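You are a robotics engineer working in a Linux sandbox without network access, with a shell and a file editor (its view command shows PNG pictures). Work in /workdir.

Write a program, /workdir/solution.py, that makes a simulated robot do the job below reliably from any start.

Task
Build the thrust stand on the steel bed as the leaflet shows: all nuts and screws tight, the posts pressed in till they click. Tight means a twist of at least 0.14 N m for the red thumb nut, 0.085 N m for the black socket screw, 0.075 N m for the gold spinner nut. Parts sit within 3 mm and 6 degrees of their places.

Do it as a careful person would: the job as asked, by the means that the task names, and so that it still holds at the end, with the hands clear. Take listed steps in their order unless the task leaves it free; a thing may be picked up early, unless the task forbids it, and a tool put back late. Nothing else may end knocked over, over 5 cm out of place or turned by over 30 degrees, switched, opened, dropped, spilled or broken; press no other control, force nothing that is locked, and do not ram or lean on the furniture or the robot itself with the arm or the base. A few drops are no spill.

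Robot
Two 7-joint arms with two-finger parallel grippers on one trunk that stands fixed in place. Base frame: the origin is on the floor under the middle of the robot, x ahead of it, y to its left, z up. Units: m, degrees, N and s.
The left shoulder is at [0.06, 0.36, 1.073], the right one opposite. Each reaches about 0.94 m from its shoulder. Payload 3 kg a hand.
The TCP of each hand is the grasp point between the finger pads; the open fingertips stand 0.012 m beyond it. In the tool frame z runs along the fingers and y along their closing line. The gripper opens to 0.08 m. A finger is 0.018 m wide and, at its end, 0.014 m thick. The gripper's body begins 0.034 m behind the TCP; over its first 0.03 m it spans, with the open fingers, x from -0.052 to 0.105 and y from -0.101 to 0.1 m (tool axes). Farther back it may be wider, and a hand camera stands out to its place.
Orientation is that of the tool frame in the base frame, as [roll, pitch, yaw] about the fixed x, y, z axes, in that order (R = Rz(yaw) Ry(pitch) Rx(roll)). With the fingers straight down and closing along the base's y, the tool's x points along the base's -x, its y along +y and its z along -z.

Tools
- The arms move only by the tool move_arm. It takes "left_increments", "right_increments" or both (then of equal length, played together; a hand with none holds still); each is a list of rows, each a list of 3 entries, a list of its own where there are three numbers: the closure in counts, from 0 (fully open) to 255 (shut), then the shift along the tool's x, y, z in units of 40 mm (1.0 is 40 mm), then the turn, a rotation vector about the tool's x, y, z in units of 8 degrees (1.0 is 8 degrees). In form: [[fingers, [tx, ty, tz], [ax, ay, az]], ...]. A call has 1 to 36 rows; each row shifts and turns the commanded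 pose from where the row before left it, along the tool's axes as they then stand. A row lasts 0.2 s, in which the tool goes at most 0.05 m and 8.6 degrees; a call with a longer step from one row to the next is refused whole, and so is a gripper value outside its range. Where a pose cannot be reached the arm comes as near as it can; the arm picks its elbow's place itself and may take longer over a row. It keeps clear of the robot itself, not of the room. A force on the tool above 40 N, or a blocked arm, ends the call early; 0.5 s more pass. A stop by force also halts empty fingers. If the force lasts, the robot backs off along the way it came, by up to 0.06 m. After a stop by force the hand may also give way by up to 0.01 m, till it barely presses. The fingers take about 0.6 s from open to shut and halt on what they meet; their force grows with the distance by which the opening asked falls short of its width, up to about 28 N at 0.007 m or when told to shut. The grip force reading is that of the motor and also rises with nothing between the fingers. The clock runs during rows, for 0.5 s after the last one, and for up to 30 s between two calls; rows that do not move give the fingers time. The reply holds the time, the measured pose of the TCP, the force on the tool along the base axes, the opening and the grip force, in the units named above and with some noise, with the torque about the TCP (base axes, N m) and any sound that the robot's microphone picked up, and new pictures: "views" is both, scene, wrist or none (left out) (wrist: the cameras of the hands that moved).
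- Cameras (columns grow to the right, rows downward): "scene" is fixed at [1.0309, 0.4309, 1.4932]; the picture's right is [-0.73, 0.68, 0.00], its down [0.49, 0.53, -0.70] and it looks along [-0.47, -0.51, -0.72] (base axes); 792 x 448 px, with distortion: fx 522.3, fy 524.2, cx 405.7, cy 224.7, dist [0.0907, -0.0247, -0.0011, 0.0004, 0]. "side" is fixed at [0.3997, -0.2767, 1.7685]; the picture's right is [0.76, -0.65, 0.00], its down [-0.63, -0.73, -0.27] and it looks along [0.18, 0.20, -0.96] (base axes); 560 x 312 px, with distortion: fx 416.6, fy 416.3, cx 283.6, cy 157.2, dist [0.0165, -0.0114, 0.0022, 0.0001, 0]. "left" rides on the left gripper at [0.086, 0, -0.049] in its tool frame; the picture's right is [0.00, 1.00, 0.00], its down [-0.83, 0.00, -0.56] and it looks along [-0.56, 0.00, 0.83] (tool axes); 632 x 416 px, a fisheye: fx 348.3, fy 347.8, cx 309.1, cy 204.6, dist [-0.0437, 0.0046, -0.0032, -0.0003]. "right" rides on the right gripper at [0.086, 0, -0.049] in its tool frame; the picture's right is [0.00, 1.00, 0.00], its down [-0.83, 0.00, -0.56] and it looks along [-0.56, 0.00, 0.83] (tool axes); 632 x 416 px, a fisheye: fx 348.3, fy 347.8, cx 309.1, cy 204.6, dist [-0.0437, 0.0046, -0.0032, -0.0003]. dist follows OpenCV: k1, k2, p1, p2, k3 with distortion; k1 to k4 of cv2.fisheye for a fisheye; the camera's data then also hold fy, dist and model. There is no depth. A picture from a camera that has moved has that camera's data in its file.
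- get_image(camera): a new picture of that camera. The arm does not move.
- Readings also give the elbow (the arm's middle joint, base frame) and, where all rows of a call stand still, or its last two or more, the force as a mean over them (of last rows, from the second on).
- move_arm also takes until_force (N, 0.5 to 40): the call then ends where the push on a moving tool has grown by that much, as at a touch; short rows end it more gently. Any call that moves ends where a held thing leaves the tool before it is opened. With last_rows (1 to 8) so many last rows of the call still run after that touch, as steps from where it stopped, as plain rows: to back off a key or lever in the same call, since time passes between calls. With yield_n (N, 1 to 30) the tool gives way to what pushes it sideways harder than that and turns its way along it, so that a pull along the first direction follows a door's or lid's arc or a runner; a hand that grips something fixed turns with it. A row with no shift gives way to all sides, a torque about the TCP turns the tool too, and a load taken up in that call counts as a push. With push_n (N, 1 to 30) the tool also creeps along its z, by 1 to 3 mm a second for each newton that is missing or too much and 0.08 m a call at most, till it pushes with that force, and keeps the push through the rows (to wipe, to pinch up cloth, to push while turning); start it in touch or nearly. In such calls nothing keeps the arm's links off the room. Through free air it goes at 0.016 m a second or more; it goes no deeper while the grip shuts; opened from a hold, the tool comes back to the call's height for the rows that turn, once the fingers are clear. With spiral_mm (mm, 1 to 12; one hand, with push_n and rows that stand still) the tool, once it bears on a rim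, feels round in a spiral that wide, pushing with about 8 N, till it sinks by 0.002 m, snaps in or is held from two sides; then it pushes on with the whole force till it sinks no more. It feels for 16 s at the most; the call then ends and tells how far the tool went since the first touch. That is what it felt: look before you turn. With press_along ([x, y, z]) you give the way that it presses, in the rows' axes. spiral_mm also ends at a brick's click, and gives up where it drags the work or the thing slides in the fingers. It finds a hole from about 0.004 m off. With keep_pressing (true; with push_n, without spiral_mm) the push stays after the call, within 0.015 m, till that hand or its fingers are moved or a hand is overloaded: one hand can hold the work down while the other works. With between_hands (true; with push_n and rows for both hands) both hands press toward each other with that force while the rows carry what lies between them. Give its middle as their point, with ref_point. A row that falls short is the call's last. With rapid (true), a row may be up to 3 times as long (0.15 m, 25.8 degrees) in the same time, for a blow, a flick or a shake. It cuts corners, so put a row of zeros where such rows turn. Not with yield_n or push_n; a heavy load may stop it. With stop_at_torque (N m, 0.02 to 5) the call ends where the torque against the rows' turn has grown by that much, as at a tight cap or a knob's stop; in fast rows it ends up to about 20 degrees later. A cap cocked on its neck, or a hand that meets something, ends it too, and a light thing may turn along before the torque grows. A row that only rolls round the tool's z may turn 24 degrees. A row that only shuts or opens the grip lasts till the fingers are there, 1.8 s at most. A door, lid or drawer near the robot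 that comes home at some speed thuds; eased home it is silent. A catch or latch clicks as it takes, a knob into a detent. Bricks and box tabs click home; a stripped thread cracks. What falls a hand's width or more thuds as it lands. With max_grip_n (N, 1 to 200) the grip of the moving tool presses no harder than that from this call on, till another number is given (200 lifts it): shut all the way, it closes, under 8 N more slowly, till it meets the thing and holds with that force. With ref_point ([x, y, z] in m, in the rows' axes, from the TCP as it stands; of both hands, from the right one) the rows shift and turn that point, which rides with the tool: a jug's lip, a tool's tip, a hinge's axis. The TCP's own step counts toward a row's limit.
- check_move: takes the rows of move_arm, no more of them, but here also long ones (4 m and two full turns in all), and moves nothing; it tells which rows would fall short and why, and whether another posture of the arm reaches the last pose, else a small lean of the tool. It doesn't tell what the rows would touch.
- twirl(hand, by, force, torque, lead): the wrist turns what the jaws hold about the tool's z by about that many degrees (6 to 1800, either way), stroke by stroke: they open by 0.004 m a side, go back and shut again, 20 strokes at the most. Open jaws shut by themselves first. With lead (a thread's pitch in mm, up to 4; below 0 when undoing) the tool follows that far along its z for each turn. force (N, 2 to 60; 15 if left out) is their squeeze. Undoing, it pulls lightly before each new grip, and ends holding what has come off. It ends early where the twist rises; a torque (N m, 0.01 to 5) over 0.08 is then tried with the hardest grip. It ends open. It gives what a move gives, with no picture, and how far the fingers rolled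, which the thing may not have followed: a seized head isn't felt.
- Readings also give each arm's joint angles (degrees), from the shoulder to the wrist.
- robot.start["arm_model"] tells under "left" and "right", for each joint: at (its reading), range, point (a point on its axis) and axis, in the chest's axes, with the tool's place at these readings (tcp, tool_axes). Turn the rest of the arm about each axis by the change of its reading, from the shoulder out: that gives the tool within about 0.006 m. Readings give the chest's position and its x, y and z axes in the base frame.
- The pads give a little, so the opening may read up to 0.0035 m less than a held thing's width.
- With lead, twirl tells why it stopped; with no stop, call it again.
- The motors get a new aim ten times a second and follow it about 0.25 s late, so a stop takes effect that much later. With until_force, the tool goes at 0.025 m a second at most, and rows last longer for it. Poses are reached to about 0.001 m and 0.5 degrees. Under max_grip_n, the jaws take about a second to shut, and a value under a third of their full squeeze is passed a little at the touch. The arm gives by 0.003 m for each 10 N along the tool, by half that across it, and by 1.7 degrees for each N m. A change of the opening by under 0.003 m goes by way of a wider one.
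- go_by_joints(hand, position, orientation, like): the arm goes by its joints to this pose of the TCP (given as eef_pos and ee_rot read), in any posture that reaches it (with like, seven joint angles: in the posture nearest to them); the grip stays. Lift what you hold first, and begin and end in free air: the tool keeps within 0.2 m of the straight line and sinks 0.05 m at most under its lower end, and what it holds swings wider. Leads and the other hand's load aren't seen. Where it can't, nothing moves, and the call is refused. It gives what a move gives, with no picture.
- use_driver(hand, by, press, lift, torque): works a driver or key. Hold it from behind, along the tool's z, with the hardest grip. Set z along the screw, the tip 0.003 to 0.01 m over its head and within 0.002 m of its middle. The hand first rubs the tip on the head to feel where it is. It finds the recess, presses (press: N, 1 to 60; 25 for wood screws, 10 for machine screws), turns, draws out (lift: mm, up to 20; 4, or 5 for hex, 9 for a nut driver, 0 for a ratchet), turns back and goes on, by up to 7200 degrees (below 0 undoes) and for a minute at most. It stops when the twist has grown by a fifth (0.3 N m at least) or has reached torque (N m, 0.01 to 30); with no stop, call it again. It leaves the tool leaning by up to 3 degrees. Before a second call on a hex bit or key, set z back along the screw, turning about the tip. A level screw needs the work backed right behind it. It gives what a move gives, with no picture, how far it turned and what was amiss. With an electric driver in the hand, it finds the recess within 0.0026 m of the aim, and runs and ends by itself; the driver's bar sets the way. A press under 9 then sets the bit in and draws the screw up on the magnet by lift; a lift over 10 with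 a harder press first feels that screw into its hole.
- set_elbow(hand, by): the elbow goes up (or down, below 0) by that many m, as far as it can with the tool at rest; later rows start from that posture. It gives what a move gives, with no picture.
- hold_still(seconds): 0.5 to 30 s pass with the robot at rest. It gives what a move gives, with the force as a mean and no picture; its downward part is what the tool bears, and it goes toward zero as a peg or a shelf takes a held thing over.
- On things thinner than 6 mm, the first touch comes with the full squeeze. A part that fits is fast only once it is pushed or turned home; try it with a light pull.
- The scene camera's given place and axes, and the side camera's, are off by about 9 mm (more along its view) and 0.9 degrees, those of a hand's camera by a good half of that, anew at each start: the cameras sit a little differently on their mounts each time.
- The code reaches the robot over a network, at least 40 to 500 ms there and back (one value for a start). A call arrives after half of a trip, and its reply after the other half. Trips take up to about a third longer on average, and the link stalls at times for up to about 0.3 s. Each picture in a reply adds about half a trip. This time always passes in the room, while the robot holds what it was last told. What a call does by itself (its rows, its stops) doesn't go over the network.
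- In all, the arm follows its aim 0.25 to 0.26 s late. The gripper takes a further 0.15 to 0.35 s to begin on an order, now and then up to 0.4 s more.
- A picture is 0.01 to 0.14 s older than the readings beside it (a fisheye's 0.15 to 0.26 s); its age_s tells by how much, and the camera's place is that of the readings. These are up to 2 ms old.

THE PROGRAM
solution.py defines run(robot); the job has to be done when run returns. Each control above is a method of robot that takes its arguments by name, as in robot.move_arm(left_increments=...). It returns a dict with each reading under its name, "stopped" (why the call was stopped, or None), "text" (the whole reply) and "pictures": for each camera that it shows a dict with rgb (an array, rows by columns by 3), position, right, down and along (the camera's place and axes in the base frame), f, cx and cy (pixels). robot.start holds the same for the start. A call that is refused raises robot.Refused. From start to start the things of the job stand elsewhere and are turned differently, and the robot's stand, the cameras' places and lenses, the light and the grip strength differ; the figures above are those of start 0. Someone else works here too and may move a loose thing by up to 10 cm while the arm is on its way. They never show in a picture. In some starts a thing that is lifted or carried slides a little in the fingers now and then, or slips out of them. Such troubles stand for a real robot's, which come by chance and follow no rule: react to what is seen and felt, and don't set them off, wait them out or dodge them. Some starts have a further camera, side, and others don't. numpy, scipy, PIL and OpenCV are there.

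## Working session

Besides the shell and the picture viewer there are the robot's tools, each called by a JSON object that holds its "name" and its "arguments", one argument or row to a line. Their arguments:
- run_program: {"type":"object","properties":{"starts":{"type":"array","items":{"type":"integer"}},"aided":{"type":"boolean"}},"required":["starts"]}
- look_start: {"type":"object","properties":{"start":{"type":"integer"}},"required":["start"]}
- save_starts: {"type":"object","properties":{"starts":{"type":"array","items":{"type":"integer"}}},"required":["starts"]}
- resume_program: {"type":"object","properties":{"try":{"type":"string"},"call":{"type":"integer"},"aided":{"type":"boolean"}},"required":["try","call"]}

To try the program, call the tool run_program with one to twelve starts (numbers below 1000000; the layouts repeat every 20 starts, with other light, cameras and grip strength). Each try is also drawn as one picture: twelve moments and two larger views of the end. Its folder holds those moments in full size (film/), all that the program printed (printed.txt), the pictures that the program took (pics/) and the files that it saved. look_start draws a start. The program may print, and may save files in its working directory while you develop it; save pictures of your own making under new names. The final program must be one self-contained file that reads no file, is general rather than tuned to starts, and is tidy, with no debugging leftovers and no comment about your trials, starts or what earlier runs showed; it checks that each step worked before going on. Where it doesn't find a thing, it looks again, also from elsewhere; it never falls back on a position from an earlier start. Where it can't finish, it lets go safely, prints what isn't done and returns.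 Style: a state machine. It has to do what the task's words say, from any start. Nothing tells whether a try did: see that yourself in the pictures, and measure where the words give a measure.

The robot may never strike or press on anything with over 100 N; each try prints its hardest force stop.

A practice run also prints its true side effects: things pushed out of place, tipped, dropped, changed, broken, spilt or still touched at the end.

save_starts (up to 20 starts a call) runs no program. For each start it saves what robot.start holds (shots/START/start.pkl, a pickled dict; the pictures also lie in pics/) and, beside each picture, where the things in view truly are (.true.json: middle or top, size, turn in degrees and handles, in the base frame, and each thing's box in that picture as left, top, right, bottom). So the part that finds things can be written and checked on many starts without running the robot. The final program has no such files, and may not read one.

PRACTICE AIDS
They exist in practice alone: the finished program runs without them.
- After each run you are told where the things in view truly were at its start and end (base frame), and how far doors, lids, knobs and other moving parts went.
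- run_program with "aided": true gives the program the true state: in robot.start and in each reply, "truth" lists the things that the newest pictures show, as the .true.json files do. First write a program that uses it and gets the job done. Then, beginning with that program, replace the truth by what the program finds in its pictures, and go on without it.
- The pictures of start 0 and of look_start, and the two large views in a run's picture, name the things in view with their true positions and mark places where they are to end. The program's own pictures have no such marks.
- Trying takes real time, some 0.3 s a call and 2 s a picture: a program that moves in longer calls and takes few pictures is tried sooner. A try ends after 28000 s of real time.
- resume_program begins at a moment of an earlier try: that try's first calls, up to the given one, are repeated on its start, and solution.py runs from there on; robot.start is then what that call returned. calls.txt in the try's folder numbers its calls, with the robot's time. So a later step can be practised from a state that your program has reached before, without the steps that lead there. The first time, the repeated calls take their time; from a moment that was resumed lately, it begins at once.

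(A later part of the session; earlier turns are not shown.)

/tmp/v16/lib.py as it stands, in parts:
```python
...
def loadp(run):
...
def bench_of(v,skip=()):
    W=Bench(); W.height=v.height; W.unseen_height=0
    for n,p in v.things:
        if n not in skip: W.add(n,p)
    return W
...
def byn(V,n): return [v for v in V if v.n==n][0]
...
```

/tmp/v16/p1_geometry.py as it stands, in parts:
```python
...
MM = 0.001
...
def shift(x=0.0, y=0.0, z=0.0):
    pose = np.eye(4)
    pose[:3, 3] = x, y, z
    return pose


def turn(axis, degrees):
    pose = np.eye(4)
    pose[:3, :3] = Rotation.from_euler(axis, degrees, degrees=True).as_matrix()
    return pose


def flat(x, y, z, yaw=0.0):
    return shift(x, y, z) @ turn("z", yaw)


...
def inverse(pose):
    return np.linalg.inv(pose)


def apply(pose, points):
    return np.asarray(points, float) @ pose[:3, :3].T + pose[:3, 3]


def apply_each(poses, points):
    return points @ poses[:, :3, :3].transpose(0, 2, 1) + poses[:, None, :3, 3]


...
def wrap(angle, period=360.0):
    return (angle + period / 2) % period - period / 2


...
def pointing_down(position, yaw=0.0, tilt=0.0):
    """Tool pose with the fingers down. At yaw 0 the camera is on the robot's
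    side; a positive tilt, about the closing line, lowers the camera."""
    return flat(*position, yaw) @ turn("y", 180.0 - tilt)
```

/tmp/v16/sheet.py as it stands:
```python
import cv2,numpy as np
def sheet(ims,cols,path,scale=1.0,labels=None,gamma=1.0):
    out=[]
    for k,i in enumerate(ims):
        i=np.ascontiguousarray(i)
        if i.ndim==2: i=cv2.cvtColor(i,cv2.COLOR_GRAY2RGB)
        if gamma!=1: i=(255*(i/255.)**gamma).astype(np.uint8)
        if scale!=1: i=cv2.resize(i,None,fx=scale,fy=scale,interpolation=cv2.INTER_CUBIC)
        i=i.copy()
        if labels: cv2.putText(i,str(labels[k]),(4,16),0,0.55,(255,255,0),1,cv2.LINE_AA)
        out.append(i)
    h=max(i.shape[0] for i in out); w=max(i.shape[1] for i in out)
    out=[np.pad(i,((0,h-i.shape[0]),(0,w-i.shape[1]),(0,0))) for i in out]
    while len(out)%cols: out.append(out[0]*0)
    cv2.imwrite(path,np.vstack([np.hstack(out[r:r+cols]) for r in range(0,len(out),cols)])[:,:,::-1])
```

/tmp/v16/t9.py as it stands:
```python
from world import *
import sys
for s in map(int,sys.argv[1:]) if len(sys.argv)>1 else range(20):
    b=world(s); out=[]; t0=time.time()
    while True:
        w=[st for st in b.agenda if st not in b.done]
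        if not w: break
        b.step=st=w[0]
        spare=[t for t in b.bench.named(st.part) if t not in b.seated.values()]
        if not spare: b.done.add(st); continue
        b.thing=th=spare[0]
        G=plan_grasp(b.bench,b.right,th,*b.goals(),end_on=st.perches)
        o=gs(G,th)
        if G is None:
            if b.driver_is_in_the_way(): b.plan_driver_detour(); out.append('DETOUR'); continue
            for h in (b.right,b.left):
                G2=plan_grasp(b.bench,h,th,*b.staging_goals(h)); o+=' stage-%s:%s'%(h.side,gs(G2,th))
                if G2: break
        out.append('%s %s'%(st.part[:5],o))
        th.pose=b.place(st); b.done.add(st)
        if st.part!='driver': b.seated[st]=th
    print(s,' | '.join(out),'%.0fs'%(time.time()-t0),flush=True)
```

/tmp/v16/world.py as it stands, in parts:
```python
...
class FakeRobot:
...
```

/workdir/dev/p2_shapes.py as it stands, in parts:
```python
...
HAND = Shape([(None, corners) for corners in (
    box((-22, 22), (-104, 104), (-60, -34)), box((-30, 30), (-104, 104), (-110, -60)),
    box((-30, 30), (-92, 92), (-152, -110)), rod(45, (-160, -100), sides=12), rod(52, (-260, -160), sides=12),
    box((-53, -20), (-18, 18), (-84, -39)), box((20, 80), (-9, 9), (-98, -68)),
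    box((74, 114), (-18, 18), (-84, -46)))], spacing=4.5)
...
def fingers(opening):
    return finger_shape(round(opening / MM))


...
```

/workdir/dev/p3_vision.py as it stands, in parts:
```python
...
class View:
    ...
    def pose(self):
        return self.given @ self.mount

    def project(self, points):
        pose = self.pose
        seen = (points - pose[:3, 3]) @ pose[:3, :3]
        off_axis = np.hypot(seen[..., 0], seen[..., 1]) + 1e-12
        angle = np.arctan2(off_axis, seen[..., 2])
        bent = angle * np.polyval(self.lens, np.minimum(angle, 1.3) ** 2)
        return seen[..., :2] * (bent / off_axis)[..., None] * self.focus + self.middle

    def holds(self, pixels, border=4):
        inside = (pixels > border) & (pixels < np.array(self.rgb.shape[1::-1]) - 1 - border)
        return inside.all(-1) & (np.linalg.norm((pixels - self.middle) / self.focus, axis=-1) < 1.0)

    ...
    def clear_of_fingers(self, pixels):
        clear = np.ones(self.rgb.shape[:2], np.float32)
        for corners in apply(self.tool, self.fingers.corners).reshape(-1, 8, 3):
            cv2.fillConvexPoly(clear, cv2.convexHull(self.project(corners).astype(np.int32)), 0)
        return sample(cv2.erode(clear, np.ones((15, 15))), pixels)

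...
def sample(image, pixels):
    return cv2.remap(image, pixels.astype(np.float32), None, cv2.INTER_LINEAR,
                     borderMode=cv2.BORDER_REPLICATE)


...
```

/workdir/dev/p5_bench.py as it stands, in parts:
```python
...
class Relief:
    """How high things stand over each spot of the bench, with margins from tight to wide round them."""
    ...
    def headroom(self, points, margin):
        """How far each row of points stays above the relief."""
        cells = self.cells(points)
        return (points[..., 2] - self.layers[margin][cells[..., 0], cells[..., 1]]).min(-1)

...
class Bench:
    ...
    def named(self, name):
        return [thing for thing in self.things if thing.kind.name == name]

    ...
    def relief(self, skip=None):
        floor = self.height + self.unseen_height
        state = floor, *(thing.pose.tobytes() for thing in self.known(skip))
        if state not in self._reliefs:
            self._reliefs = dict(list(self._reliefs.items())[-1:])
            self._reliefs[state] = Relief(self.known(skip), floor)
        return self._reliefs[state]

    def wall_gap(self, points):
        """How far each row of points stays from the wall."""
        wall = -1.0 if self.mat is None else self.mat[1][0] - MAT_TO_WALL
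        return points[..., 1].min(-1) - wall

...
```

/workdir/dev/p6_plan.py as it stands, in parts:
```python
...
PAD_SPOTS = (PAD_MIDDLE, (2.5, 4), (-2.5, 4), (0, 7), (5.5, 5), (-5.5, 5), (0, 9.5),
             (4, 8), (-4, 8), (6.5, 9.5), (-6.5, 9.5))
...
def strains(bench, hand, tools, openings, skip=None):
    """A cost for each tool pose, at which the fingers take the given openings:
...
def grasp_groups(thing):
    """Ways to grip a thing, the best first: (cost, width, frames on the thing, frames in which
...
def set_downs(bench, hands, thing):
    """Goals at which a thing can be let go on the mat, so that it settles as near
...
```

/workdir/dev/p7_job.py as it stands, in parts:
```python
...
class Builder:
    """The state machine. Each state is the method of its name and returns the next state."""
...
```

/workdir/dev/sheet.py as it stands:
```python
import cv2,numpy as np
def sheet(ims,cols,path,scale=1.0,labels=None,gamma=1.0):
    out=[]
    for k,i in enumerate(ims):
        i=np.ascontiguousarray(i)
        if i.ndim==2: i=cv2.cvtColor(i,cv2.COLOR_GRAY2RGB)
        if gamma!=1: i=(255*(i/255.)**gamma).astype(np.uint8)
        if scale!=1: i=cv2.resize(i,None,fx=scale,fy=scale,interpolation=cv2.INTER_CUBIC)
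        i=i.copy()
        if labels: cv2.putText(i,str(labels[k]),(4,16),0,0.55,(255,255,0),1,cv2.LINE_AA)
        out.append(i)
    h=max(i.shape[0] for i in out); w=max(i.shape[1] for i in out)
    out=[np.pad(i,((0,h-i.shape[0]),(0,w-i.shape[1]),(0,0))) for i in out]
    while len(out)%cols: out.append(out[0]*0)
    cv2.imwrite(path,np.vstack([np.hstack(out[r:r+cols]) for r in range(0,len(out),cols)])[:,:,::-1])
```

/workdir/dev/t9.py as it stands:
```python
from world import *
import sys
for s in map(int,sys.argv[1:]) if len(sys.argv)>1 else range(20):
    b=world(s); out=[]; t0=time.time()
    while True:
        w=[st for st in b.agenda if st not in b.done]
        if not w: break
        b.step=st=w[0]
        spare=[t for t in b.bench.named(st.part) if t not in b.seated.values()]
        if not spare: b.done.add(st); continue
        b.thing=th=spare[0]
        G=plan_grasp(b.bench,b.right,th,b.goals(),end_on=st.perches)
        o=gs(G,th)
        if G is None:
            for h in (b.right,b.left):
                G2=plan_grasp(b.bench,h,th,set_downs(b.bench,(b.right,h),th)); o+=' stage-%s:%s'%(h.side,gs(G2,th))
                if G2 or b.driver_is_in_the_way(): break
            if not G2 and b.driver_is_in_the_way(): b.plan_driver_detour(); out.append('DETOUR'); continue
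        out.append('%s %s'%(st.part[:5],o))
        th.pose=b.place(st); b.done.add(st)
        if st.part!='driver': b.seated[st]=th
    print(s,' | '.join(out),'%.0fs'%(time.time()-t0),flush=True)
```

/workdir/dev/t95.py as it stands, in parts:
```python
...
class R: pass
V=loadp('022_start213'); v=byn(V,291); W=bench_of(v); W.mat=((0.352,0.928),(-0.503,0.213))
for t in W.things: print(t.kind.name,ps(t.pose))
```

```bash
cd /workdir/dev; cat world.py; (python3 t9.py 0 1 2 3 4 5 6 7 8 9 > a.txt & python3 t9.py 10 11 12 13 14 15 16 17 18 19 > b.txt; wait); cat a.txt b.txt | python3 -c "
import sys
for l in sys.stdin:
    s,rest=l.split(' ',1); print(s,[p for p in rest.split(' | ') if 'c(0,4)' not in p or ' t0 ' not in p or '+16' not in p])"
```

```text
from lib import *
import json
NM={'guard ring':'guard ring','load cell':'cell','motor':'motor','spacer':'block','propeller':'propeller','thumb nut':'thumb','spinner nut':'spinner','screw':'screw'}
def truth_of(s):
    T=[]
    for f in glob.glob('/workdir/shots/%d/pics/*.true.json'%s):
        for t in json.load(open(f))['things']:
            if not any(t['name']==u['name'] and np.allclose(t['centre'],u['centre'],atol=2e-3) for u in T): T.append(t)
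    return T
class FakeRobot:
    class Refused(Exception): pass
    def __init__(s,n): s.start=pickle.load(open('/workdir/shots/%d/start.pkl'%n,'rb'))
def world(s):
    T=truth_of(s); b=Builder(FakeRobot(s)); W=b.bench; W.unseen_height=0
    d=[t for t in T if 'driver' in t['name']]; pr=[t for t in T if 'propeller' in t['name']]
    bed=(true_poses(T,'bed') or [flat(d[0]['centre'][0]+.08,d[0]['centre'][1]+.252,.75,-90) if d else flat(pr[0]['centre'][0]-.04,pr[0]['centre'][1]+.202,.75,-90)])[0]; bed[2,3]=0.75; W.add('bed',bed); c=apply(bed,(-0.03,0,0)); W.height=0.74
    W.mat=((c[0]-.236,c[0]+.316),(c[1]-.360,c[1]+.357))
    L=[t for t in T if t['name']=='leaflet']
    if L: W.add('leaflet',flat(*L[0]['centre'][:2],0.74,L[0]['yaw']+90)@shift(-0.097))
    else: W.add('leaflet',flat(c[0]+0.26,c[1]-0.04,0.74,0))
    W.add('driver stand',flat(c[0]-.080,c[1]-.282,.74,-90)); W.add('rack',flat(c[0]-.098,c[1]+.235,.74,90))
    W.add('driver',W.named('driver stand')[0].pose@shift(z=4*MM))
    for p in b.holders(KINDS['post']): W.add('post',p)
    W.add('propeller stand',flat(c[0]+.04,c[1]-.232,.74,90))
    for n in LOOSE_PARTS:
        P=true_poses(T,NM[n]); k=sum(st.part==n for st in LEAFLET_STEPS)
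        for p in P:
            p[2,3]=0.753 if n=='propeller' else 0.74
            W.add(n,p)
        if len(P)!=k: print('   (start %d: %d of %d %s in the truth)'%(s,len(P),k,n))
    b.right.aim=PARKING['right']; b.surveyed=True
    return b
def gs(G,thing):
    if G is None: return 'NONE'
    t=thing.pose@inverse(G.hold)
    t2=t@turn('y',180); tl=np.degrees(np.arcsin(t2[2,0]))
    return 'r%d '%round(angle_between(G.hold,G.approach))*(angle_between(G.hold,G.approach)>1)+'t%d w%d+%d c(%g,%g)'%(round(tl),G.width*1e3,round((G.opening-G.width)*1e3),G.contact[0]*1e3,G.contact[2]*1e3)
0 ['space t0 w24+16 c(0,7)', 'screw t0 w10+16 c(2.5,4)', 'screw t0 w10+16 c(2.5,4)', 'prope t0 w13+16 c(0,7)', 'guard t-35 w4+16 c(0,9.5) 6s\n']
1 ['space t0 w71+9 c(0,7)', 'load  t-5 w24+16 c(0,4)', 'motor t-5 w32+16 c(0,4)', 'screw t10 w10+16 c(-6.5,9.5)', 'screw t0 w10+16 c(-2.5,4)', 'prope t0 w13+16 c(0,7)', 'spinn NONE stage-right:t-10 w16+16 c(0,7)']
2 ['space t0 w71+9 c(-4,8)', 'load  t-10 w24+16 c(0,4)', 'motor t0 w32+8 c(-2.5,4)', 'screw t0 w10+16 c(2.5,4)', 'screw t0 w10+16 c(-2.5,4)', 'prope t0 w13+16 c(0,7)']
3 ['space t0 w24+16 c(0,9.5)', 'motor t-30 w32+16 c(0,7)', 'screw t0 w10+16 c(2.5,4)', 'screw t-5 w10+16 c(5.5,5)', 'spinn t0 w16+16 c(0,7)']
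4 ['space t-5 w24+16 c(0,9.5)', 'screw t0 w10+16 c(2.5,4)', 'screw t0 w10+16 c(-2.5,4)']
5 ['space t15 w71+9 c(0,9.5)', 'load  t-10 w24+16 c(0,4)', 'thumb t-10 w20+16 c(0,7)', 'motor t0 w28+16 c(-5.5,5)', 'screw t-5 w10+16 c(5.5,5)', 'screw t0 w10+16 c(-2.5,4)', 'prope t0 w13+16 c(0,7)', 'spinn NONE stage-right:t-10 w16+16 c(0,7)', 'guard t-10 w4+16 c(0,4) 9s\n']
6 ['space t0 w24+16 c(0,7)', 'load  t-5 w24+16 c(0,4)', 'screw t-5 w10+16 c(5.5,5)', 'screw t0 w10+16 c(-2.5,4)', 'prope t0 w13+16 c(0,7)']
7 ['space t-5 w24+16 c(0,9.5)', 'thumb t0 w20+16 c(2.5,4)', 'motor t-5 w32+16 c(0,4)', 'screw t-5 w10+16 c(5.5,5)', 'screw t-10 w10+16 c(4,8)']
8 ['space t0 w24+16 c(6.5,9.5)', 'motor t0 w32+16 c(-2.5,4)', 'screw t-5 w10+16 c(5.5,5)', 'screw t0 w10+16 c(-2.5,4)', 'prope t0 w13+16 c(0,7)']
9 ['space t0 w24+16 c(0,9.5)', 'motor t-10 w32+16 c(0,4)', 'screw t0 w10+16 c(2.5,4)', 'screw t-15 w10+8 c(6.5,9.5)', 'prope t0 w13+16 c(0,7)']
10 ['space t0 w24+16 c(0,7)', 'load  t-10 w24+16 c(0,4)', 'motor t-5 w28+16 c(0,4)', 'screw t-10 w10+16 c(4,8)', 'screw t0 w10+16 c(-2.5,4)', 'spinn NONE stage-right:t-10 w16+16 c(0,7)']
11 ['space t0 w24+16 c(0,9.5)', 'load  t-10 w24+16 c(0,4)', 'thumb t-5 w20+16 c(0,4)', 'motor t-15 w32+16 c(0,7)', 'screw t0 w10+16 c(5.5,5)', 'screw t-10 w10+16 c(-5.5,5)']
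12 ['space t0 w71+9 c(0,9.5)', 'thumb t-5 w20+16 c(0,4)', 'motor t-5 w28+16 c(0,4)', 'screw t-5 w10+16 c(5.5,5)', 'screw t0 w10+16 c(-2.5,4)']
13 ['space t0 w71+9 c(0,9.5)', 'load  t-5 w24+16 c(0,4)', 'motor t-5 w32+16 c(0,4)', 'screw t-5 w10+16 c(5.5,5)', 'DETOUR', 'screw r5 t10 w10+8 c(-6.5,9.5)', 'prope t0 w13+16 c(0,7)']
14 ['space t-20 w71+9 c(0,9.5)', 'load  t-5 w24+16 c(0,4)', 'motor t-10 w32+16 c(0,4)', 'screw t0 w10+16 c(2.5,4)', 'screw t0 w10+16 c(-2.5,4)']
15 ['space t0 w24+16 c(0,9.5)', 'screw t-5 w10+16 c(5.5,5)', 'screw t0 w10+16 c(2.5,4)', 'prope t0 w13+16 c(0,7)', 'spinn NONE stage-right:t-10 w16+16 c(0,7)']
16 ['space t0 w71+9 c(0,7)', 'thumb t-5 w20+16 c(0,4)', 'thumb t-5 w20+16 c(0,7)', 'motor t-5 w32+16 c(0,4)', 'screw t0 w10+16 c(2.5,4)', 'screw t5 w10+16 c(-5.5,5)', 'prope t0 w13+16 c(0,7)', 'spinn NONE stage-right:t5 w16+16 c(-4,8)']
17 ['space t0 w71+9 c(0,9.5)', 'thumb t-5 w20+16 c(0,4)', 'motor t-15 w32+16 c(0,4)', 'screw t0 w10+16 c(2.5,4)', 'screw t0 w10+16 c(-2.5,4)', 'DETOUR', 'spinn NONE stage-right:t5 w16+16 c(-6.5,9.5)']
18 ['space t-5 w24+16 c(0,9.5)', 'load  t-10 w24+16 c(0,4)', 'thumb t-5 w20+16 c(0,4)', 'motor t-25 w32+16 c(0,7)', 'screw t-10 w10+16 c(4,8)', 'screw t0 w10+16 c(-2.5,4)', 'spinn NONE stage-right:t10 w16+16 c(-4,8)']
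19 ['space t0 w71+9 c(0,7)', 'load  t-10 w24+16 c(0,4)', 'motor t0 w32+16 c(0,7)', 'screw t0 w10+16 c(2.5,4)', 'screw t0 w10+16 c(-2.5,4)', 'prope t0 w13+16 c(0,7)', 'spinn NONE stage-right:t-10 w16+16 c(0,7)']
```

```bash
cd /workdir/dev; cat > t96.py <<'E'
from world import *
V=loadp('022_start213'); v=byn(V,291); W=bench_of(v); b=Builder(FakeRobot(13)); b.bench=W; h=b.right; h.aim=v.tool
th=W.named('screw')[1]
for wall in(-0.503,-0.505):
  W.mat=((0.352,0.928),(wall,0.213)); R=[]
  for z in(17,14):
    for spot in PAD_SPOTS:
      for roll in(0,5,-5):
        O=list(itertools.product(np.arange(0,360,2.5),np.arange(-70,46,2.5)))
        O=[(y,t) for y,t in O if min(abs(wrap(y-90)),abs(wrap(y+90)))<50]
        T=np.array([pointing_down(apply(th.pose,(0,0,z*MM)),y)@turn('x',roll)@turn('y',-t)@shift(-spot[0]*MM,0,-spot[1]*MM) for y,t in O])
        ok=W.wall_gap(apply_each(T,HAND.corners))>1.5*MM
        if not ok.any(): continue
        c=np.full(len(T),np.inf); c[ok]=strains(W,h,T[ok],(10*MM,18*MM),th)
        if np.isfinite(c.min()): print(wall,'z',z,spot,'roll',roll,'n',np.isfinite(c).sum(),[O[i] for i in np.argsort(c)[:4] if np.isfinite(c[i])].__repr__().replace('np.float64',''),'%.1f'%c.min(),flush=True)
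E
cat > t97.py <<'E'
# plane sweep for the wall
from lib import *
V=[v for v in loadp('022_start213') if 290<v.n<392]
xs,zs=np.arange(0.36,0.68,.002),np.arange(0.66,0.80,.002)
for y in np.arange(-0.535,-0.60,-0.005):
    G=np.stack(np.broadcast_arrays(xs[None],y,zs[:,None]),-1); L=[];M=[]
    for v in V:
        px=v.project(G); e=v.pose[:3,3]; t=(0.74-e[2])/np.minimum(G[...,2]-e[2],-1e-6); over=(t<1)&(e[1]+t*(y-e[1])>-0.53)
        m=v.holds(px)*v.clear_of_fingers(px)*~over
        if m.mean()<0.15 or e[1]<-0.5: continue
        g=np.log(sample(v.rgb.mean(-1),px)+5); m=np.float32(cv2.erode(np.uint8(m>0.5),np.ones((9,9))))
        L.append((cv2.GaussianBlur(g,(0,0),1.0)-cv2.GaussianBlur(g,(0,0),4)).clip(-.03,.03)*m); M.append(m)
    num=den=0
    for i in range(len(L)):
        for j in range(i):
            m=M[i]*M[j]; num+=(L[i]*L[j]).sum(); den+=np.sqrt((L[i]**2*m).sum()*(L[j]**2*m).sum())
    print('%.3f'%y,len(L),'%.3f'%(num/den),flush=True)
E
(timeout 280 python3 t96.py > a.txt & timeout 200 python3 t97.py > b.txt; wait); cat a.txt b.txt
```

```text
-0.503 z 17 (-6.5, 9.5) roll 5 n 5 [((270.0), (12.5)), ((275.0), (12.5)), ((272.5), (12.5)), ((267.5), (12.5))] 7.0
-0.505 z 17 (-6.5, 9.5) roll 0 n 2 [((270.0), (10.0)), ((267.5), (10.0))] 5.6
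-0.505 z 17 (-6.5, 9.5) roll 5 n 15 [((270.0), (10.0)), ((272.5), (10.0)), ((270.0), (12.5)), ((275.0), (12.5))] 4.3
-0.505 z 14 (-6.5, 9.5) roll 0 n 2 [((270.0), (10.0)), ((267.5), (10.0))] 5.8
-0.505 z 14 (-6.5, 9.5) roll 5 n 4 [((270.0), (10.0)), ((272.5), (10.0)), ((290.0), (17.5)), ((290.0), (15.0))] 4.8
-0.535 20 0.565
-0.540 20 0.684
-0.545 20 0.738
-0.550 22 0.711
-0.555 22 0.561
-0.560 22 0.478
-0.565 21 0.422
-0.570 21 0.352
-0.575 21 0.296
-0.580 21 0.254
-0.585 21 0.216
-0.590 21 0.189
-0.595 21 0.190
```

```bash
cd /workdir/dev; cat > t96.py <<'E'
from world import *
V=loadp('022_start213'); v=byn(V,291); W=bench_of(v); b=Builder(FakeRobot(13)); b.bench=W; h=b.right; h.aim=v.tool
th=W.named('screw')[1]; W.mat=((0.352,0.928),(-0.503,0.213)); rel=W.relief(th)
for z in(17,14):
  for spot in ((0,7),(0,9.5),(-2.5,4),(-4,8),(-5.5,5),(-6.5,9.5)):
    for roll in(0,5):
        O=list(itertools.product(np.arange(225,316,7.5),np.arange(0,46,5)))
        T=np.array([pointing_down(apply(th.pose,(0,0,z*MM)),y)@turn('x',roll)@turn('y',-t)@shift(-spot[0]*MM,0,-spot[1]*MM) for y,t in O])
        wall=W.wall_gap(apply_each(T,HAND.corners)); P=apply_each(T,HAND.cloud)
        H=[rel.headroom(P,m)*1e3 for m in range(3)]
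        ok=np.flatnonzero((wall>1.5*MM)&(H[0]>0))
        for i in ok[np.argsort(-H[0][ok]-H[1][ok])][:3]: print('z',z,spot,'roll',roll,'yaw %.1f tilt %d wall %.1f'%(*O[i],wall[i]*1e3),'head %.1f %.1f %.1f'%(H[0][i],H[1][i],H[2][i]))
E
cat > t98.py <<'E'
from world import *
V=loadp('022_start220'); v=byn(V,633); W=bench_of(v); b=Builder(FakeRobot(0)); b.bench=W; h=b.right; h.aim=v.tool; W.mat=((0.502,1.07),(-0.503,0.213))
th=[t for t in W.named('screw') if t.pose is None][0]; th.pose=flat(0.5559,-0.0689,0.7429,-32.8)@turn('y',81)
goals=set_downs(W,(h,h),th); rel=W.relief(); n=0
for cost,width,frames,shutting,tilt,contact,opening in grasp_groups(th):
    if shutting is not frames or opening-width<15*MM or abs(tilt)<30 or width>12*MM: continue
    st=turn('y',-tilt)@shift(*-contact); T,Hd=shutting@st,inverse(frames@st)@th.pose
    hr=rel.headroom(apply_each(T,fingers(opening).cloud),Relief.TIGHT); hh=rel.headroom(apply_each(T,HAND.corners),Relief.FAIR)
    if abs(tilt)<=55 and hr.max()>-0.5*MM:
        P,C=goals(Hd); print('cost %.1f'%cost,tilt,contact*1e3,'fingers',hr*1e3,'hand',hh*1e3,'goal',C.min(1)); n+=1
    if n>24: break
E
(python3 t96.py > a.txt & python3 t98.py > b.txt 2>&1; wait); cat a.txt b.txt
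```

```text
z 17 (0, 9.5) roll 5 yaw 292.5 tilt 30 wall 2.2 head 6.5 5.0 5.0
z 17 (-4, 8) roll 0 yaw 292.5 tilt 30 wall 2.9 head 4.8 4.8 4.8
z 17 (-4, 8) roll 0 yaw 270.0 tilt 15 wall 2.6 head 1.7 0.7 0.7
z 17 (-4, 8) roll 0 yaw 285.0 tilt 30 wall 14.8 head 4.8 -20.3 -22.6
z 17 (-4, 8) roll 5 yaw 292.5 tilt 30 wall 4.6 head 1.7 1.7 -7.9
z 17 (-4, 8) roll 5 yaw 270.0 tilt 15 wall 2.6 head 0.2 -0.9 -0.9
z 17 (-5.5, 5) roll 0 yaw 292.5 tilt 30 wall 2.7 head 1.4 1.4 1.4
z 17 (-5.5, 5) roll 0 yaw 285.0 tilt 30 wall 14.6 head 1.4 -23.7 -25.9
z 17 (-6.5, 9.5) roll 0 yaw 285.0 tilt 20 wall 6.9 head 25.8 -3.1 -4.7
z 17 (-6.5, 9.5) roll 0 yaw 292.5 tilt 25 wall 1.9 head 12.5 10.1 0.9
z 17 (-6.5, 9.5) roll 0 yaw 285.0 tilt 15 wall 1.8 head 5.8 4.0 4.0
z 17 (-6.5, 9.5) roll 5 yaw 292.5 tilt 25 wall 3.6 head 6.1 6.1 -3.9
z 17 (-6.5, 9.5) roll 5 yaw 285.0 tilt 15 wall 3.2 head 2.4 1.2 1.0
z 17 (-6.5, 9.5) roll 5 yaw 277.5 tilt 15 wall 4.0 head 2.4 1.0 1.0
z 14 (0, 9.5) roll 5 yaw 292.5 tilt 30 wall 2.2 head 3.5 2.0 2.0
z 14 (-4, 8) roll 0 yaw 292.5 tilt 30 wall 2.9 head 1.8 1.8 1.8
z 14 (-4, 8) roll 0 yaw 285.0 tilt 30 wall 14.8 head 1.8 -23.3 -25.6
z 14 (-6.5, 9.5) roll 0 yaw 285.0 tilt 20 wall 6.9 head 22.8 -6.1 -7.7
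z 14 (-6.5, 9.5) roll 0 yaw 292.5 tilt 25 wall 1.9 head 9.5 7.1 -2.1
z 14 (-6.5, 9.5) roll 0 yaw 285.0 tilt 15 wall 1.8 head 2.8 1.0 1.0
z 14 (-6.5, 9.5) roll 5 yaw 292.5 tilt 25 wall 3.6 head 3.1 3.1 -6.9
z 14 (-6.5, 9.5) roll 5 yaw 285.0 tilt 30 wall 19.1 head 0.3 -24.9 -24.9
Traceback (most recent call last):
  File "/workdir/dev/t98.py", line 3, in <module>
    th=[t for t in W.named('screw') if t.pose is None][0]; th.pose=flat(0.5559,-0.0689,0.7429,-32.8)@turn('y',81)
       ~~~~~~~~~~~~~~~~~~~~~~~~~~~~~~~~~~~~~~~~~~~~~~~^^^
IndexError: list index out of range
```

```bash
cd /workdir/dev; ls; wc -l p*.py; cat build.sh
```

```text
a.py
a.txt
b.txt
ba0.py
ba1.py
base.py
build.sh
cal1.pk
cal11.pk
cal111.pk
cal2.pk
cal31.pk
cal5.pk
cal51.pk
cal71.pk
cal91.pk
cam.py
e1.py
e15.py
e16.py
e17.py
e17b.py
e17c.py
e18.py
e18b.py
e2.py
e20.py
e20b.py
e3.py
e4.py
e5.py
e6.py
ed.py
f.sh
fix11.npy
hook_a.py
hook_b.py
hook_c.py
hook_d.py
hook_early.py
hs.sh
lg.sh
lib.py
m1.py
m1a.py
m1b.py
m1c.py
m1d.py
m2.py
m3.py
m4.py
meas.py
o.sh
old
p1_geometry.py
p2_shapes.py
p3_vision.py
p4_arm.py
p5_bench.py
p6_plan.py
p7_job.py
pl.py
rp.py
rp_021_start200.pk
rp_021_start210.pk
rp_021_start213.pk
sheet.py
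t1.py
t10.py
t11.py
t12.py
t13.py
t14.py
t15.py
t16.py
t2.py
t20.py
t21.py
t22.py
t23.py
t24.py
t25.py
t26.py
t27.py
t28.py
t29.py
t3.py
t30.py
t31.py
t32.py
t33.py
t34.py
t4.py
t40.py
t41.py
t42.py
t43.py
t44.py
t45.py
t46.py
t47.py
t48.py
t5.py
t50.py
t51.py
t6.py
t60.py
t61.py
t62.py
t63.py
t64.py
t7.py
t70.py
t71.py
t72.py
t8.py
t80.py
t81.py
t82.py
t83.py
t84.py
t85.py
t9.py
t90.py
t91.py
t92.py
t93.py
t94.py
t95.py
t96.py
t97.py
t98.py
t_arm.py
tail.py
tap.py
tw.py
tw2.py
wall.py
world.py
    88 p1_geometry.py
   301 p2_shapes.py
   420 p3_vision.py
   237 p4_arm.py
   194 p5_bench.py
   311 p6_plan.py
   931 p7_job.py
    21 pl.py
  2503 total
#!/bin/bash
# build.sh            -> plain program;  build.sh dev [extra.py] -> with logging tail
cd /workdir/dev
cat p[0-9]*.py > ../solution.py
if [ "$1" = dev ]; then cat tap.py tail.py $2 >> ../solution.py; fi
python3 -m py_compile ../solution.py && wc -l ../solution.py
```

```bash
cd /workdir/dev; cat p6_plan.py
```

```text
# --------------------------------------------------------------------------
# Planning: poses that are in reach and clear of everything, and ways to them
# --------------------------------------------------------------------------

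PAD_MIDDLE = (0, 4)
PAD_SPOTS = (PAD_MIDDLE, (2.5, 4), (-2.5, 4), (0, 7), (5.5, 5), (-5.5, 5), (0, 9.5),
             (4, 8), (-4, 8), (6.5, 9.5), (-6.5, 9.5))
TILTS = np.arange(-90, 46, 5)
ROLLS = (5, -5, 10, -10)
SHOVES = np.array([0, 10, 20, 30, 45, 60, 75, 90, 105, 120, 135]) * MM
MOST_FALL = 8 * MM
LIFT_TO_SPARE = 0.09
SWIVELS = np.arange(-45, 46, 15)


@dataclass
class Grasp:
    approach: np.ndarray  # pose of the thing in the tool frame before the fingers shut
    hold: np.ndarray      # the same once the pads have lined it up
    contact: np.ndarray   # where the pads touch it, in the tool frame
    width: float
    opening: float        # of the fingers before and after


def link_gaps(bench, hand, joints, skip=None):
    """How far each of the arm's links stays from the wall and the things, for rows of joint angles."""
    links = hand.arm.links(joints)
    return np.minimum(bench.wall_gap(links), bench.relief(skip).headroom(links, Relief.WIDE))


def strains(bench, hand, tools, openings, skip=None):
    """A cost for each tool pose, at which the fingers take the given openings:
    small with room to spare, infinite if it can't be taken."""
    _, firsts, copies = np.unique(tools.reshape(-1, 16).round(4) + 0.0, axis=0,
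                                  return_index=True, return_inverse=True)
    tools, relief = tools[firsts], bench.relief(skip)
    costs = np.zeros(len(tools))
    for snag in bench.snags:
        apart = inverse(snag) @ tools
        costs += 5 * ((np.linalg.norm(apart[:, :3, 3], axis=1) < 12 * MM) & (apart.trace(0, 1, 2) > 3.9))

    def charge(chosen, room, least, ample, weight=1):
        costs[chosen] += np.where(room < least, np.inf, weight * ramp(room, ample, least))
        return np.flatnonzero(np.isfinite(costs))

    alive = np.arange(len(tools))
    jaws = [fingers(opening) for opening in np.atleast_1d(openings)]
    for shapes, margin, least, cramps in ((jaws, Relief.TIGHT, 0.9 * MM, (2.5, 0.7)),
                                          ([HAND], Relief.FAIR, 4 * MM, (1.5,))):
        corners = apply_each(tools[alive], np.vstack([shape.corners for shape in shapes]))
        charge(alive, bench.wall_gap(corners), 1.5 * MM, 15 * MM, 3)
        alive = charge(alive, relief.headroom(corners, margin), least, 2 * least, 0)
        points = apply_each(tools[alive], np.vstack([shape.cloud for shape in shapes]))
        for wider, cramp in enumerate(cramps, margin + 1):
            costs[alive] += cramp * (relief.headroom(points, wider) < least)
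        alive = charge(alive, relief.headroom(points, margin), least, 2 * least)
    for lift in (0, LIFT_TO_SPARE):
        if len(alive):
            joints, room = hand.arm.solve(raised(tools[alive], lift))
            costs[alive] += 0.05 * np.abs(joints[:, 6] - hand.joints[6])
            charge(alive, link_gaps(bench, hand, joints, skip).min(1), 4 * MM, 30 * MM, 2)
            alive = charge(alive, room, 3, 18)
    return costs[copies.ravel()]


def easiest(bench, hand, tools, openings, extra=0.0, skip=None):
    """The index of the best of some tool poses, or None."""
    tools = np.asarray(tools)
    costs = strains(bench, hand, tools, openings, skip) + extra
    return int(costs.argmin()) if np.isfinite(costs.min()) else None


def grip_frames(thing, pairs):
    """The tool frames that close on a thing along the most level lines of a set of grips."""
    down = -thing.pose[:3, 2] if lean_of(thing.pose) < 20 else -UP
    lines = np.array([thing.pose[:3, :3] @ line for _, line in pairs])
    most_slope = min(0.62, np.abs(lines @ down).min() + 0.05)
    frames = []
    for (point, _), line in zip(pairs, lines):
        for side in (line, -line) if abs(line @ down) < most_slope else ():
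            across = unit(np.cross(side, down))
            frames.append(shift(*apply(thing.pose, point)))
            frames[-1][:3, :3] = np.stack([across, side, np.cross(across, side)], 1)
    return np.array(frames)


def grasp_groups(thing):
    """Ways to grip a thing, the best first: (cost, width, frames on the thing, frames in which
    the fingers shut, tilt, spot on the pads, opening). Where the two frames differ, the pads
    turn the thing as they shut."""
    groups = []
    for rank, (width, pairs) in enumerate(thing.kind.grips):
        frames = grip_frames(thing, pairs)
        if not len(frames):
            continue
        slopes = np.degrees(np.arctan(-frames[:, 2, 1] / frames[:, 2, 2]))
        stances = [(0, frames, 16), (2, frames, 8)]
        if np.abs(slopes).max() > 4:
            levelled = frames @ np.array([turn("x", slope) for slope in slopes])
            stances += [(2, levelled, 20), (4, levelled, 12)]
        if 8 * MM < width < 33 * MM:
            stances += [(2 + abs(roll), frames @ turn("x", roll), 8) for roll in ROLLS]
        for (misfit, shutting, spare), tilt, spot in itertools.product(stances, TILTS, PAD_SPOTS):
            cost = 3 * rank + misfit + abs(tilt) / 8 + math.dist(spot, PAD_MIDDLE) / 4
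            contact = np.array([spot[0], 0, spot[1]]) * MM
            groups.append((cost, width, frames, shutting, tilt, contact, min(FULL_OPENING, width + spare * MM)))
    return sorted(groups, key=lambda group: group[0])


def plan_grasp(bench, hand, thing, goals, end_on=False):
    """The best grasp that can be had both where the thing is and at one of its goals, or None.
    goals gives poses and their costs for an array of holds. With end_on, the thing's axis must
    come to lie along the tool's."""
    best_cost, best, probes, relief = np.inf, None, thing.kind.shape.probes, bench.relief()
    for cost, width, frames, shutting, tilt, contact, opening in grasp_groups(thing):
        if cost > best_cost - 0.5:
            break
        stance = turn("y", -tilt) @ shift(*-contact)
        tools, holds = shutting @ stance, inverse(frames @ stance) @ thing.pose
        usable = relief.headroom(apply_each(tools, fingers(opening).cloud), Relief.TIGHT) > 0.9 * MM
        usable &= relief.headroom(apply_each(tools, HAND.corners), Relief.FAIR) > 4 * MM
        if end_on:
            usable &= (holds[:, 2, 2] < -0.999) & (abs(contact[0]) < MM) & (shutting is frames)
        if not usable.any():
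            continue
        tools, holds = tools[usable], holds[usable]
        poses, costs = goals(holds)
        placing = poses @ inverse(holds)[:, None]
        costs = cost + costs + np.maximum(0, np.degrees(np.arccos(-placing[..., 2, 2].clip(-1, 1))) - 45) / 5
        if costs.min() < best_cost:
            costs += strains(bench, hand, tools, (width, opening), thing)[:, None]
        for index in np.flatnonzero(costs.min(1) < best_cost):
            held = apply(holds[index], probes)
            if HAND.depth(held).min() < 1.5 * MM or fingers(width + 3 * MM).depth(held).min() < 0:
                costs[index] = np.inf
        hopeful = costs < best_cost
        if hopeful.any():
            costs[hopeful] += strains(bench, hand, placing[hopeful], (width, opening), thing)
        if costs.min() < best_cost:
            best_cost, index = costs.min(), costs.min(1).argmin()
            best = Grasp(inverse(tools[index]) @ thing.pose, holds[index], contact, width, opening)
    return best


def free_spots(bench, hands, thing):
    """The middles of three wide free patches of the mat, other than the thing's own, that the hands reach well."""
    (front, back), (right, left) = bench.mat
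    inset = max(thing.kind.shape.radius + 20 * MM, 60 * MM)
    spots = np.mgrid[front + inset:back - inset:0.01, right + 0.12:left - inset:0.01].reshape(2, -1).T
    merits = np.minimum(bench.relief(thing).room_round(spots, bench.height + MM), inset + 50 * MM)
    for hand in set(hands):
        span = np.linalg.norm(spots - hand.arm.points[0, :2], axis=1)
        merits -= np.maximum(0, np.abs(span - 0.55) - 0.13) + 0.01 * np.abs(span - 0.55)
    chosen = [apply(thing.last_pose if thing.pose is None else thing.pose, thing.kind.shape.centre)[:2]]
    for apart in (30 * MM, 80 * MM, 80 * MM):
        merits[np.linalg.norm(spots - chosen[-1], axis=1) < apart] -= 1
        chosen.append(spots[merits.argmax()])
    return chosen[1:]


def set_downs(bench, hands, thing):
    """Goals at which a thing can be let go on the mat, so that it settles as near
    to upright as may be, and leaves the first of the hands room to grip it anew."""
    kind, relief = thing.kind, bench.relief(thing)
    tools = np.array([pointing_down((0, 0, 0), 0, tilt) for tilt in TILTS])
    lowest = np.minimum(apply_each(tools, fingers(0).corners)[..., 2].min(1) - 1.2 * MM,
                        apply_each(tools, HAND.corners)[..., 2].min(1) - 5 * MM)
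    stands = np.array([flat(*spot, bench.height, yaw)
                       for spot in free_spots(bench, hands, thing) for yaw in range(0, 360, 30)])
    next_grips = [pointing_down((0, 0, 20 * MM), yaw, tilt) for yaw in (0, 180) for tilt in (20, -45)]
    awkward = np.isinf(strains(bench, hands[0], (stands[:, None] @ next_grips).reshape(-1, 4, 4), 30 * MM, thing))
    awkward = awkward.reshape(len(stands), -1).sum(1)
    probes = kind.shape.probes[::len(kind.shape.probes) // 60 + 1]

    def goals(holds):
        poses = tools @ holds[:, None]
        bottoms = (poses[..., 2, :3] @ kind.shape.corners.T).min(-1) + poses[..., 2, 3]
        falls = np.maximum(0, bottoms - lowest)
        leans = kind.leans_from_rests(poses[..., 2, :3]) / list(kind.rests.values())
        costs = np.where(leans < 1, 30 * np.arange(len(kind.rests)) + 6 * leans, np.inf).min(-1)
        costs += np.where(falls < MOST_FALL, falls / MM, np.inf) + np.abs(TILTS) / 20
        poses[..., :2, 3] = -poses[..., :2, :3] @ kind.shape.centre
        poses[..., 2, 3] += falls - bottoms
        best = np.arange(len(holds))[:, None], costs.argsort(1)[:, :3]
        poses = (stands @ poses[best][:, :, None]).reshape(-1, 4, 4)
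        crowded = relief.headroom(apply_each(poses, probes), Relief.WIDE) < -MM
        costs = np.where(crowded, np.inf, (costs[best][..., None] + awkward).ravel())
        return poses.reshape(len(holds), -1, 4, 4), costs.reshape(len(holds), -1)

    return goals


def shove_gains(bench, thing, ways):
    """How much nearer to the open a thing gets (ways, lengths) if it is pushed; -inf if it is blocked."""
    body = apply(thing.pose, thing.kind.shape.cloud)
    bottom = body[:, 2].min()
    probes = body[body[:, 2] > bottom + 2 * MM][::len(body) // 120 + 1]
    gaps = np.array([bench.gaps(probes + SHOVES[:, None, None] * way, thing) for way in ways])
    blocked = np.maximum.accumulate(gaps < np.minimum(gaps[:, :1], MM) - 0.5 * MM, 1)
    ends = (thing.centre + SHOVES[:, None] * ways[:, None])[..., :2]
    (front, back), (right, left) = bench.mat
    astray = np.linalg.norm(ends - ends.clip((front + 0.05, right + 0.1), (back - 0.05, left)), axis=-1)
    room = np.minimum(bench.relief(thing).room_round(ends, bottom + 3 * MM), thing.kind.shape.radius / 2 + 35 * MM)
    return np.where(blocked | (SHOVES < 20 * MM), -np.inf, (room - astray - SHOVES / 8) / (4 * MM))


def plan_shove(bench, hand, thing):
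    """The first and last tool pose of a level push with the shut fingers that takes a thing into the open, or None."""
    body, ways = apply(thing.pose, thing.kind.shape.cloud), circle(1)
    heights = {body[:, 2].min() + 2.5 * MM, max(body[:, 2].min() + 2.5 * MM, body[:, 2].max() - 6 * MM)}
    strokes, costs = [], []
    for way, gains in zip(ways, shove_gains(bench, thing, ways)):
        course = flat(*thing.centre[:2], 0, math.degrees(math.atan2(way[1], way[0])))
        along, aside, _ = apply(inverse(course), body).T
        stances = itertools.product(range(0, 360, 90), (0, 25, -25, -50), np.array((0, 7, -7, 12, -12)) * MM, heights)
        for yaw, tilt, offset, height in stances if np.isfinite(gains.max()) else ():
            tool = pointing_down((0, 0, 0), yaw, tilt)
            tips = apply(tool, fingers(0).corners[fingers(0).corners[:, 2] > -7 * MM])
            behind = along[np.abs(aside - offset) < 17 * MM].min() - 5 * MM - tips[:, 0].max()
            lowest = tips[tips[:, 2].argsort()[:8]]
            start = course @ shift(behind, offset - lowest[:, 1].mean(), height - lowest[0, 2]) @ tool
            strokes.append([shift(*((length + 5 * MM * (length > 0)) * way)) @ start for length in SHOVES])
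            costs.append(abs(offset) / (6 * MM) + abs(tilt) / 25 + (height - min(heights)) / (8 * MM) - gains)
    if not strokes:
        return None
    strokes, costs = np.array(strokes), np.array(costs)
    costs += strains(bench, hand, strokes[:, 0], 0)[:, None]
    needed = np.maximum.accumulate(np.isfinite(costs)[:, ::-1], 1)[:, ::-1]
    passing = np.full(costs.shape, np.inf)
    passing[needed] = strains(bench, hand, strokes[needed], 0, thing) if needed.any() else ()
    costs += np.maximum.accumulate(passing, 1)
    best = np.unravel_index(costs.argmin(), costs.shape)
    return (strokes[best[0], 0], strokes[best]) if np.isfinite(costs[best]) else None


def plan_view(bench, hand, target, reach, yaw, tilt, earlier=()):
    """A tool pose from which the camera sees a point, about as asked and not as in earlier views, or None."""
    options = list(itertools.product((1, 1.25, 1.6), range(-180, 180, 15), range(-30, 31, 10)))
    costs = np.array([8 * (farther - 1) + abs(aside) / 25 + abs(more) / 12 for farther, aside, more in options])
    tools = np.array([pointing_down(target, yaw + aside, tilt + more)
                      @ shift(*(-farther * reach * CAMERA_SIGHT - CAMERA_ON_TOOL))
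                      for farther, aside, more in options])
    eyes = apply_each(tools, CAMERA_ON_TOOL[None])[:, 0]
    for shape, pose in bench.blockers():
        costs += 4 * shape.shades(apply(inverse(pose), eyes), apply(inverse(pose), target))
    for view in earlier:
        costs += 5 * (unit(eyes - target) @ unit(view.pose[:3, 3] - target) > math.cos(math.radians(20)))
    costs -= costs.min()
    for chosen in (costs < 2, costs < 5, costs < np.inf):
        index = easiest(bench, hand, tools[chosen], FULL_OPENING, costs[chosen])
        if index is not None:
            return tools[chosen][index]
    return None


def plan_way(bench, hand, goal):
    """Poses that lead up and across, over everything in the way, to above a goal."""
    ends, _ = hand.arm.solve([hand.aim, goal])
    ends[0] = hand.joints + wrap(ends[0] - hand.joints, 2 * math.pi)
    count = math.ceil(max(np.degrees(np.abs(ends[1] - ends[0]).max()) / 7, distance(hand.aim, goal) / 0.03))
    tools, _, _ = hand.arm.forward(np.linspace(*ends, max(count, 1) + 1))
    tools[0], tools[-1] = hand.aim, goal
    asked = FULL_OPENING * (1 - hand.closure / SHUT)
    cloud = [HAND.cloud[::3], fingers(hand.opening).probes]
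    cloud.append(apply(hand.hold, hand.load.kind.shape.probes) if hand.load else fingers(asked).probes)
    cloud = np.vstack(cloud)
    tools[:, 1, 3] += np.maximum(0, 15 * MM - bench.wall_gap(apply_each(tools, cloud)))
    points = apply_each(tools, cloud)
    room = np.minimum(bench.relief().headroom(points, Relief.WIDE) - (0.03 if hand.load else 0.02),
                      points[..., 2].min(1) - bench.height - 0.06)
    heights = np.pad(tools[:, 2, 3] - room, 1, "edge")
    heights = np.max([heights[:-2], heights[1:-1], heights[2:], np.linspace(*tools[[0, -1], 2, 3], len(tools))], 0)
    tools[:, 2, 3] = np.minimum(np.maximum.accumulate(heights), np.maximum.accumulate(heights[::-1])[::-1])
    return [raised(hand.aim, tools[0, 2, 3] - hand.aim[2, 3]), *tools, raised(goal, tools[-1, 2, 3] - goal[2, 3])]


def plan_posture(bench, hand, way):
    """Joint angles to take at the start of a way so that the elbow stays clear
    and ends upright, or None if the present ones will do."""
    others, room = hand.arm.solve([way[0]] * len(SWIVELS), SWIVELS)
    passed = hand.arm.trace(np.vstack([hand.joints, others[room > 3]]), way)
    gaps = np.min([link_gaps(bench, hand, joints) for joints in passed], 0)
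    costs = (3 * ramp(gaps, 45 * MM, 5 * MM).sum(1) + 2 * ramp(hand.arm.room(passed).min(0), 3, -15)
             + np.abs(np.degrees(passed[-1, :, 2])) / 30)
    costs[1:] += 1
    return passed[0, costs.argmin()] if costs.argmin() else None


def travel(bench, hand, goal):
    if distance(hand.aim, goal) < 8 * MM and angle_between(hand.aim, goal) < 4:
        hand.follow([goal])
        return
    way, stride = plan_way(bench, hand, goal), 0.02 if hand.load else 0.045
    off_wall = max(0, 40 * MM - bench.wall_gap(apply(way[0], HAND.corners)))
    free_air = shift(0, off_wall, 40 * MM) @ way[0]
    posture = plan_posture(bench, hand, [free_air, *way, goal])
    if posture is not None:
        hand.follow([way[0], free_air], stride)
        hand.take_posture(free_air, posture)
        way = plan_way(bench, hand, goal)
    hand.follow(way, stride)
    if distance(hand.pose, way[-1]) > 6 * MM or angle_between(hand.pose, way[-1]) > 4:
        clear = bench.height + 0.26 + (hand.load.kind.shape.radius if hand.load else 0)
        above = raised(way[-1], max(0, clear - way[-1][2, 3]))
        hand.aim = hand.pose
        hand.rise(max(0, clear - hand.pose[2, 3]))
        hand.take_posture(above, hand.arm.solve([above])[0][0])
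    if distance(hand.aim, goal) > 0.1 * MM:
        hand.follow([goal], stride)
```

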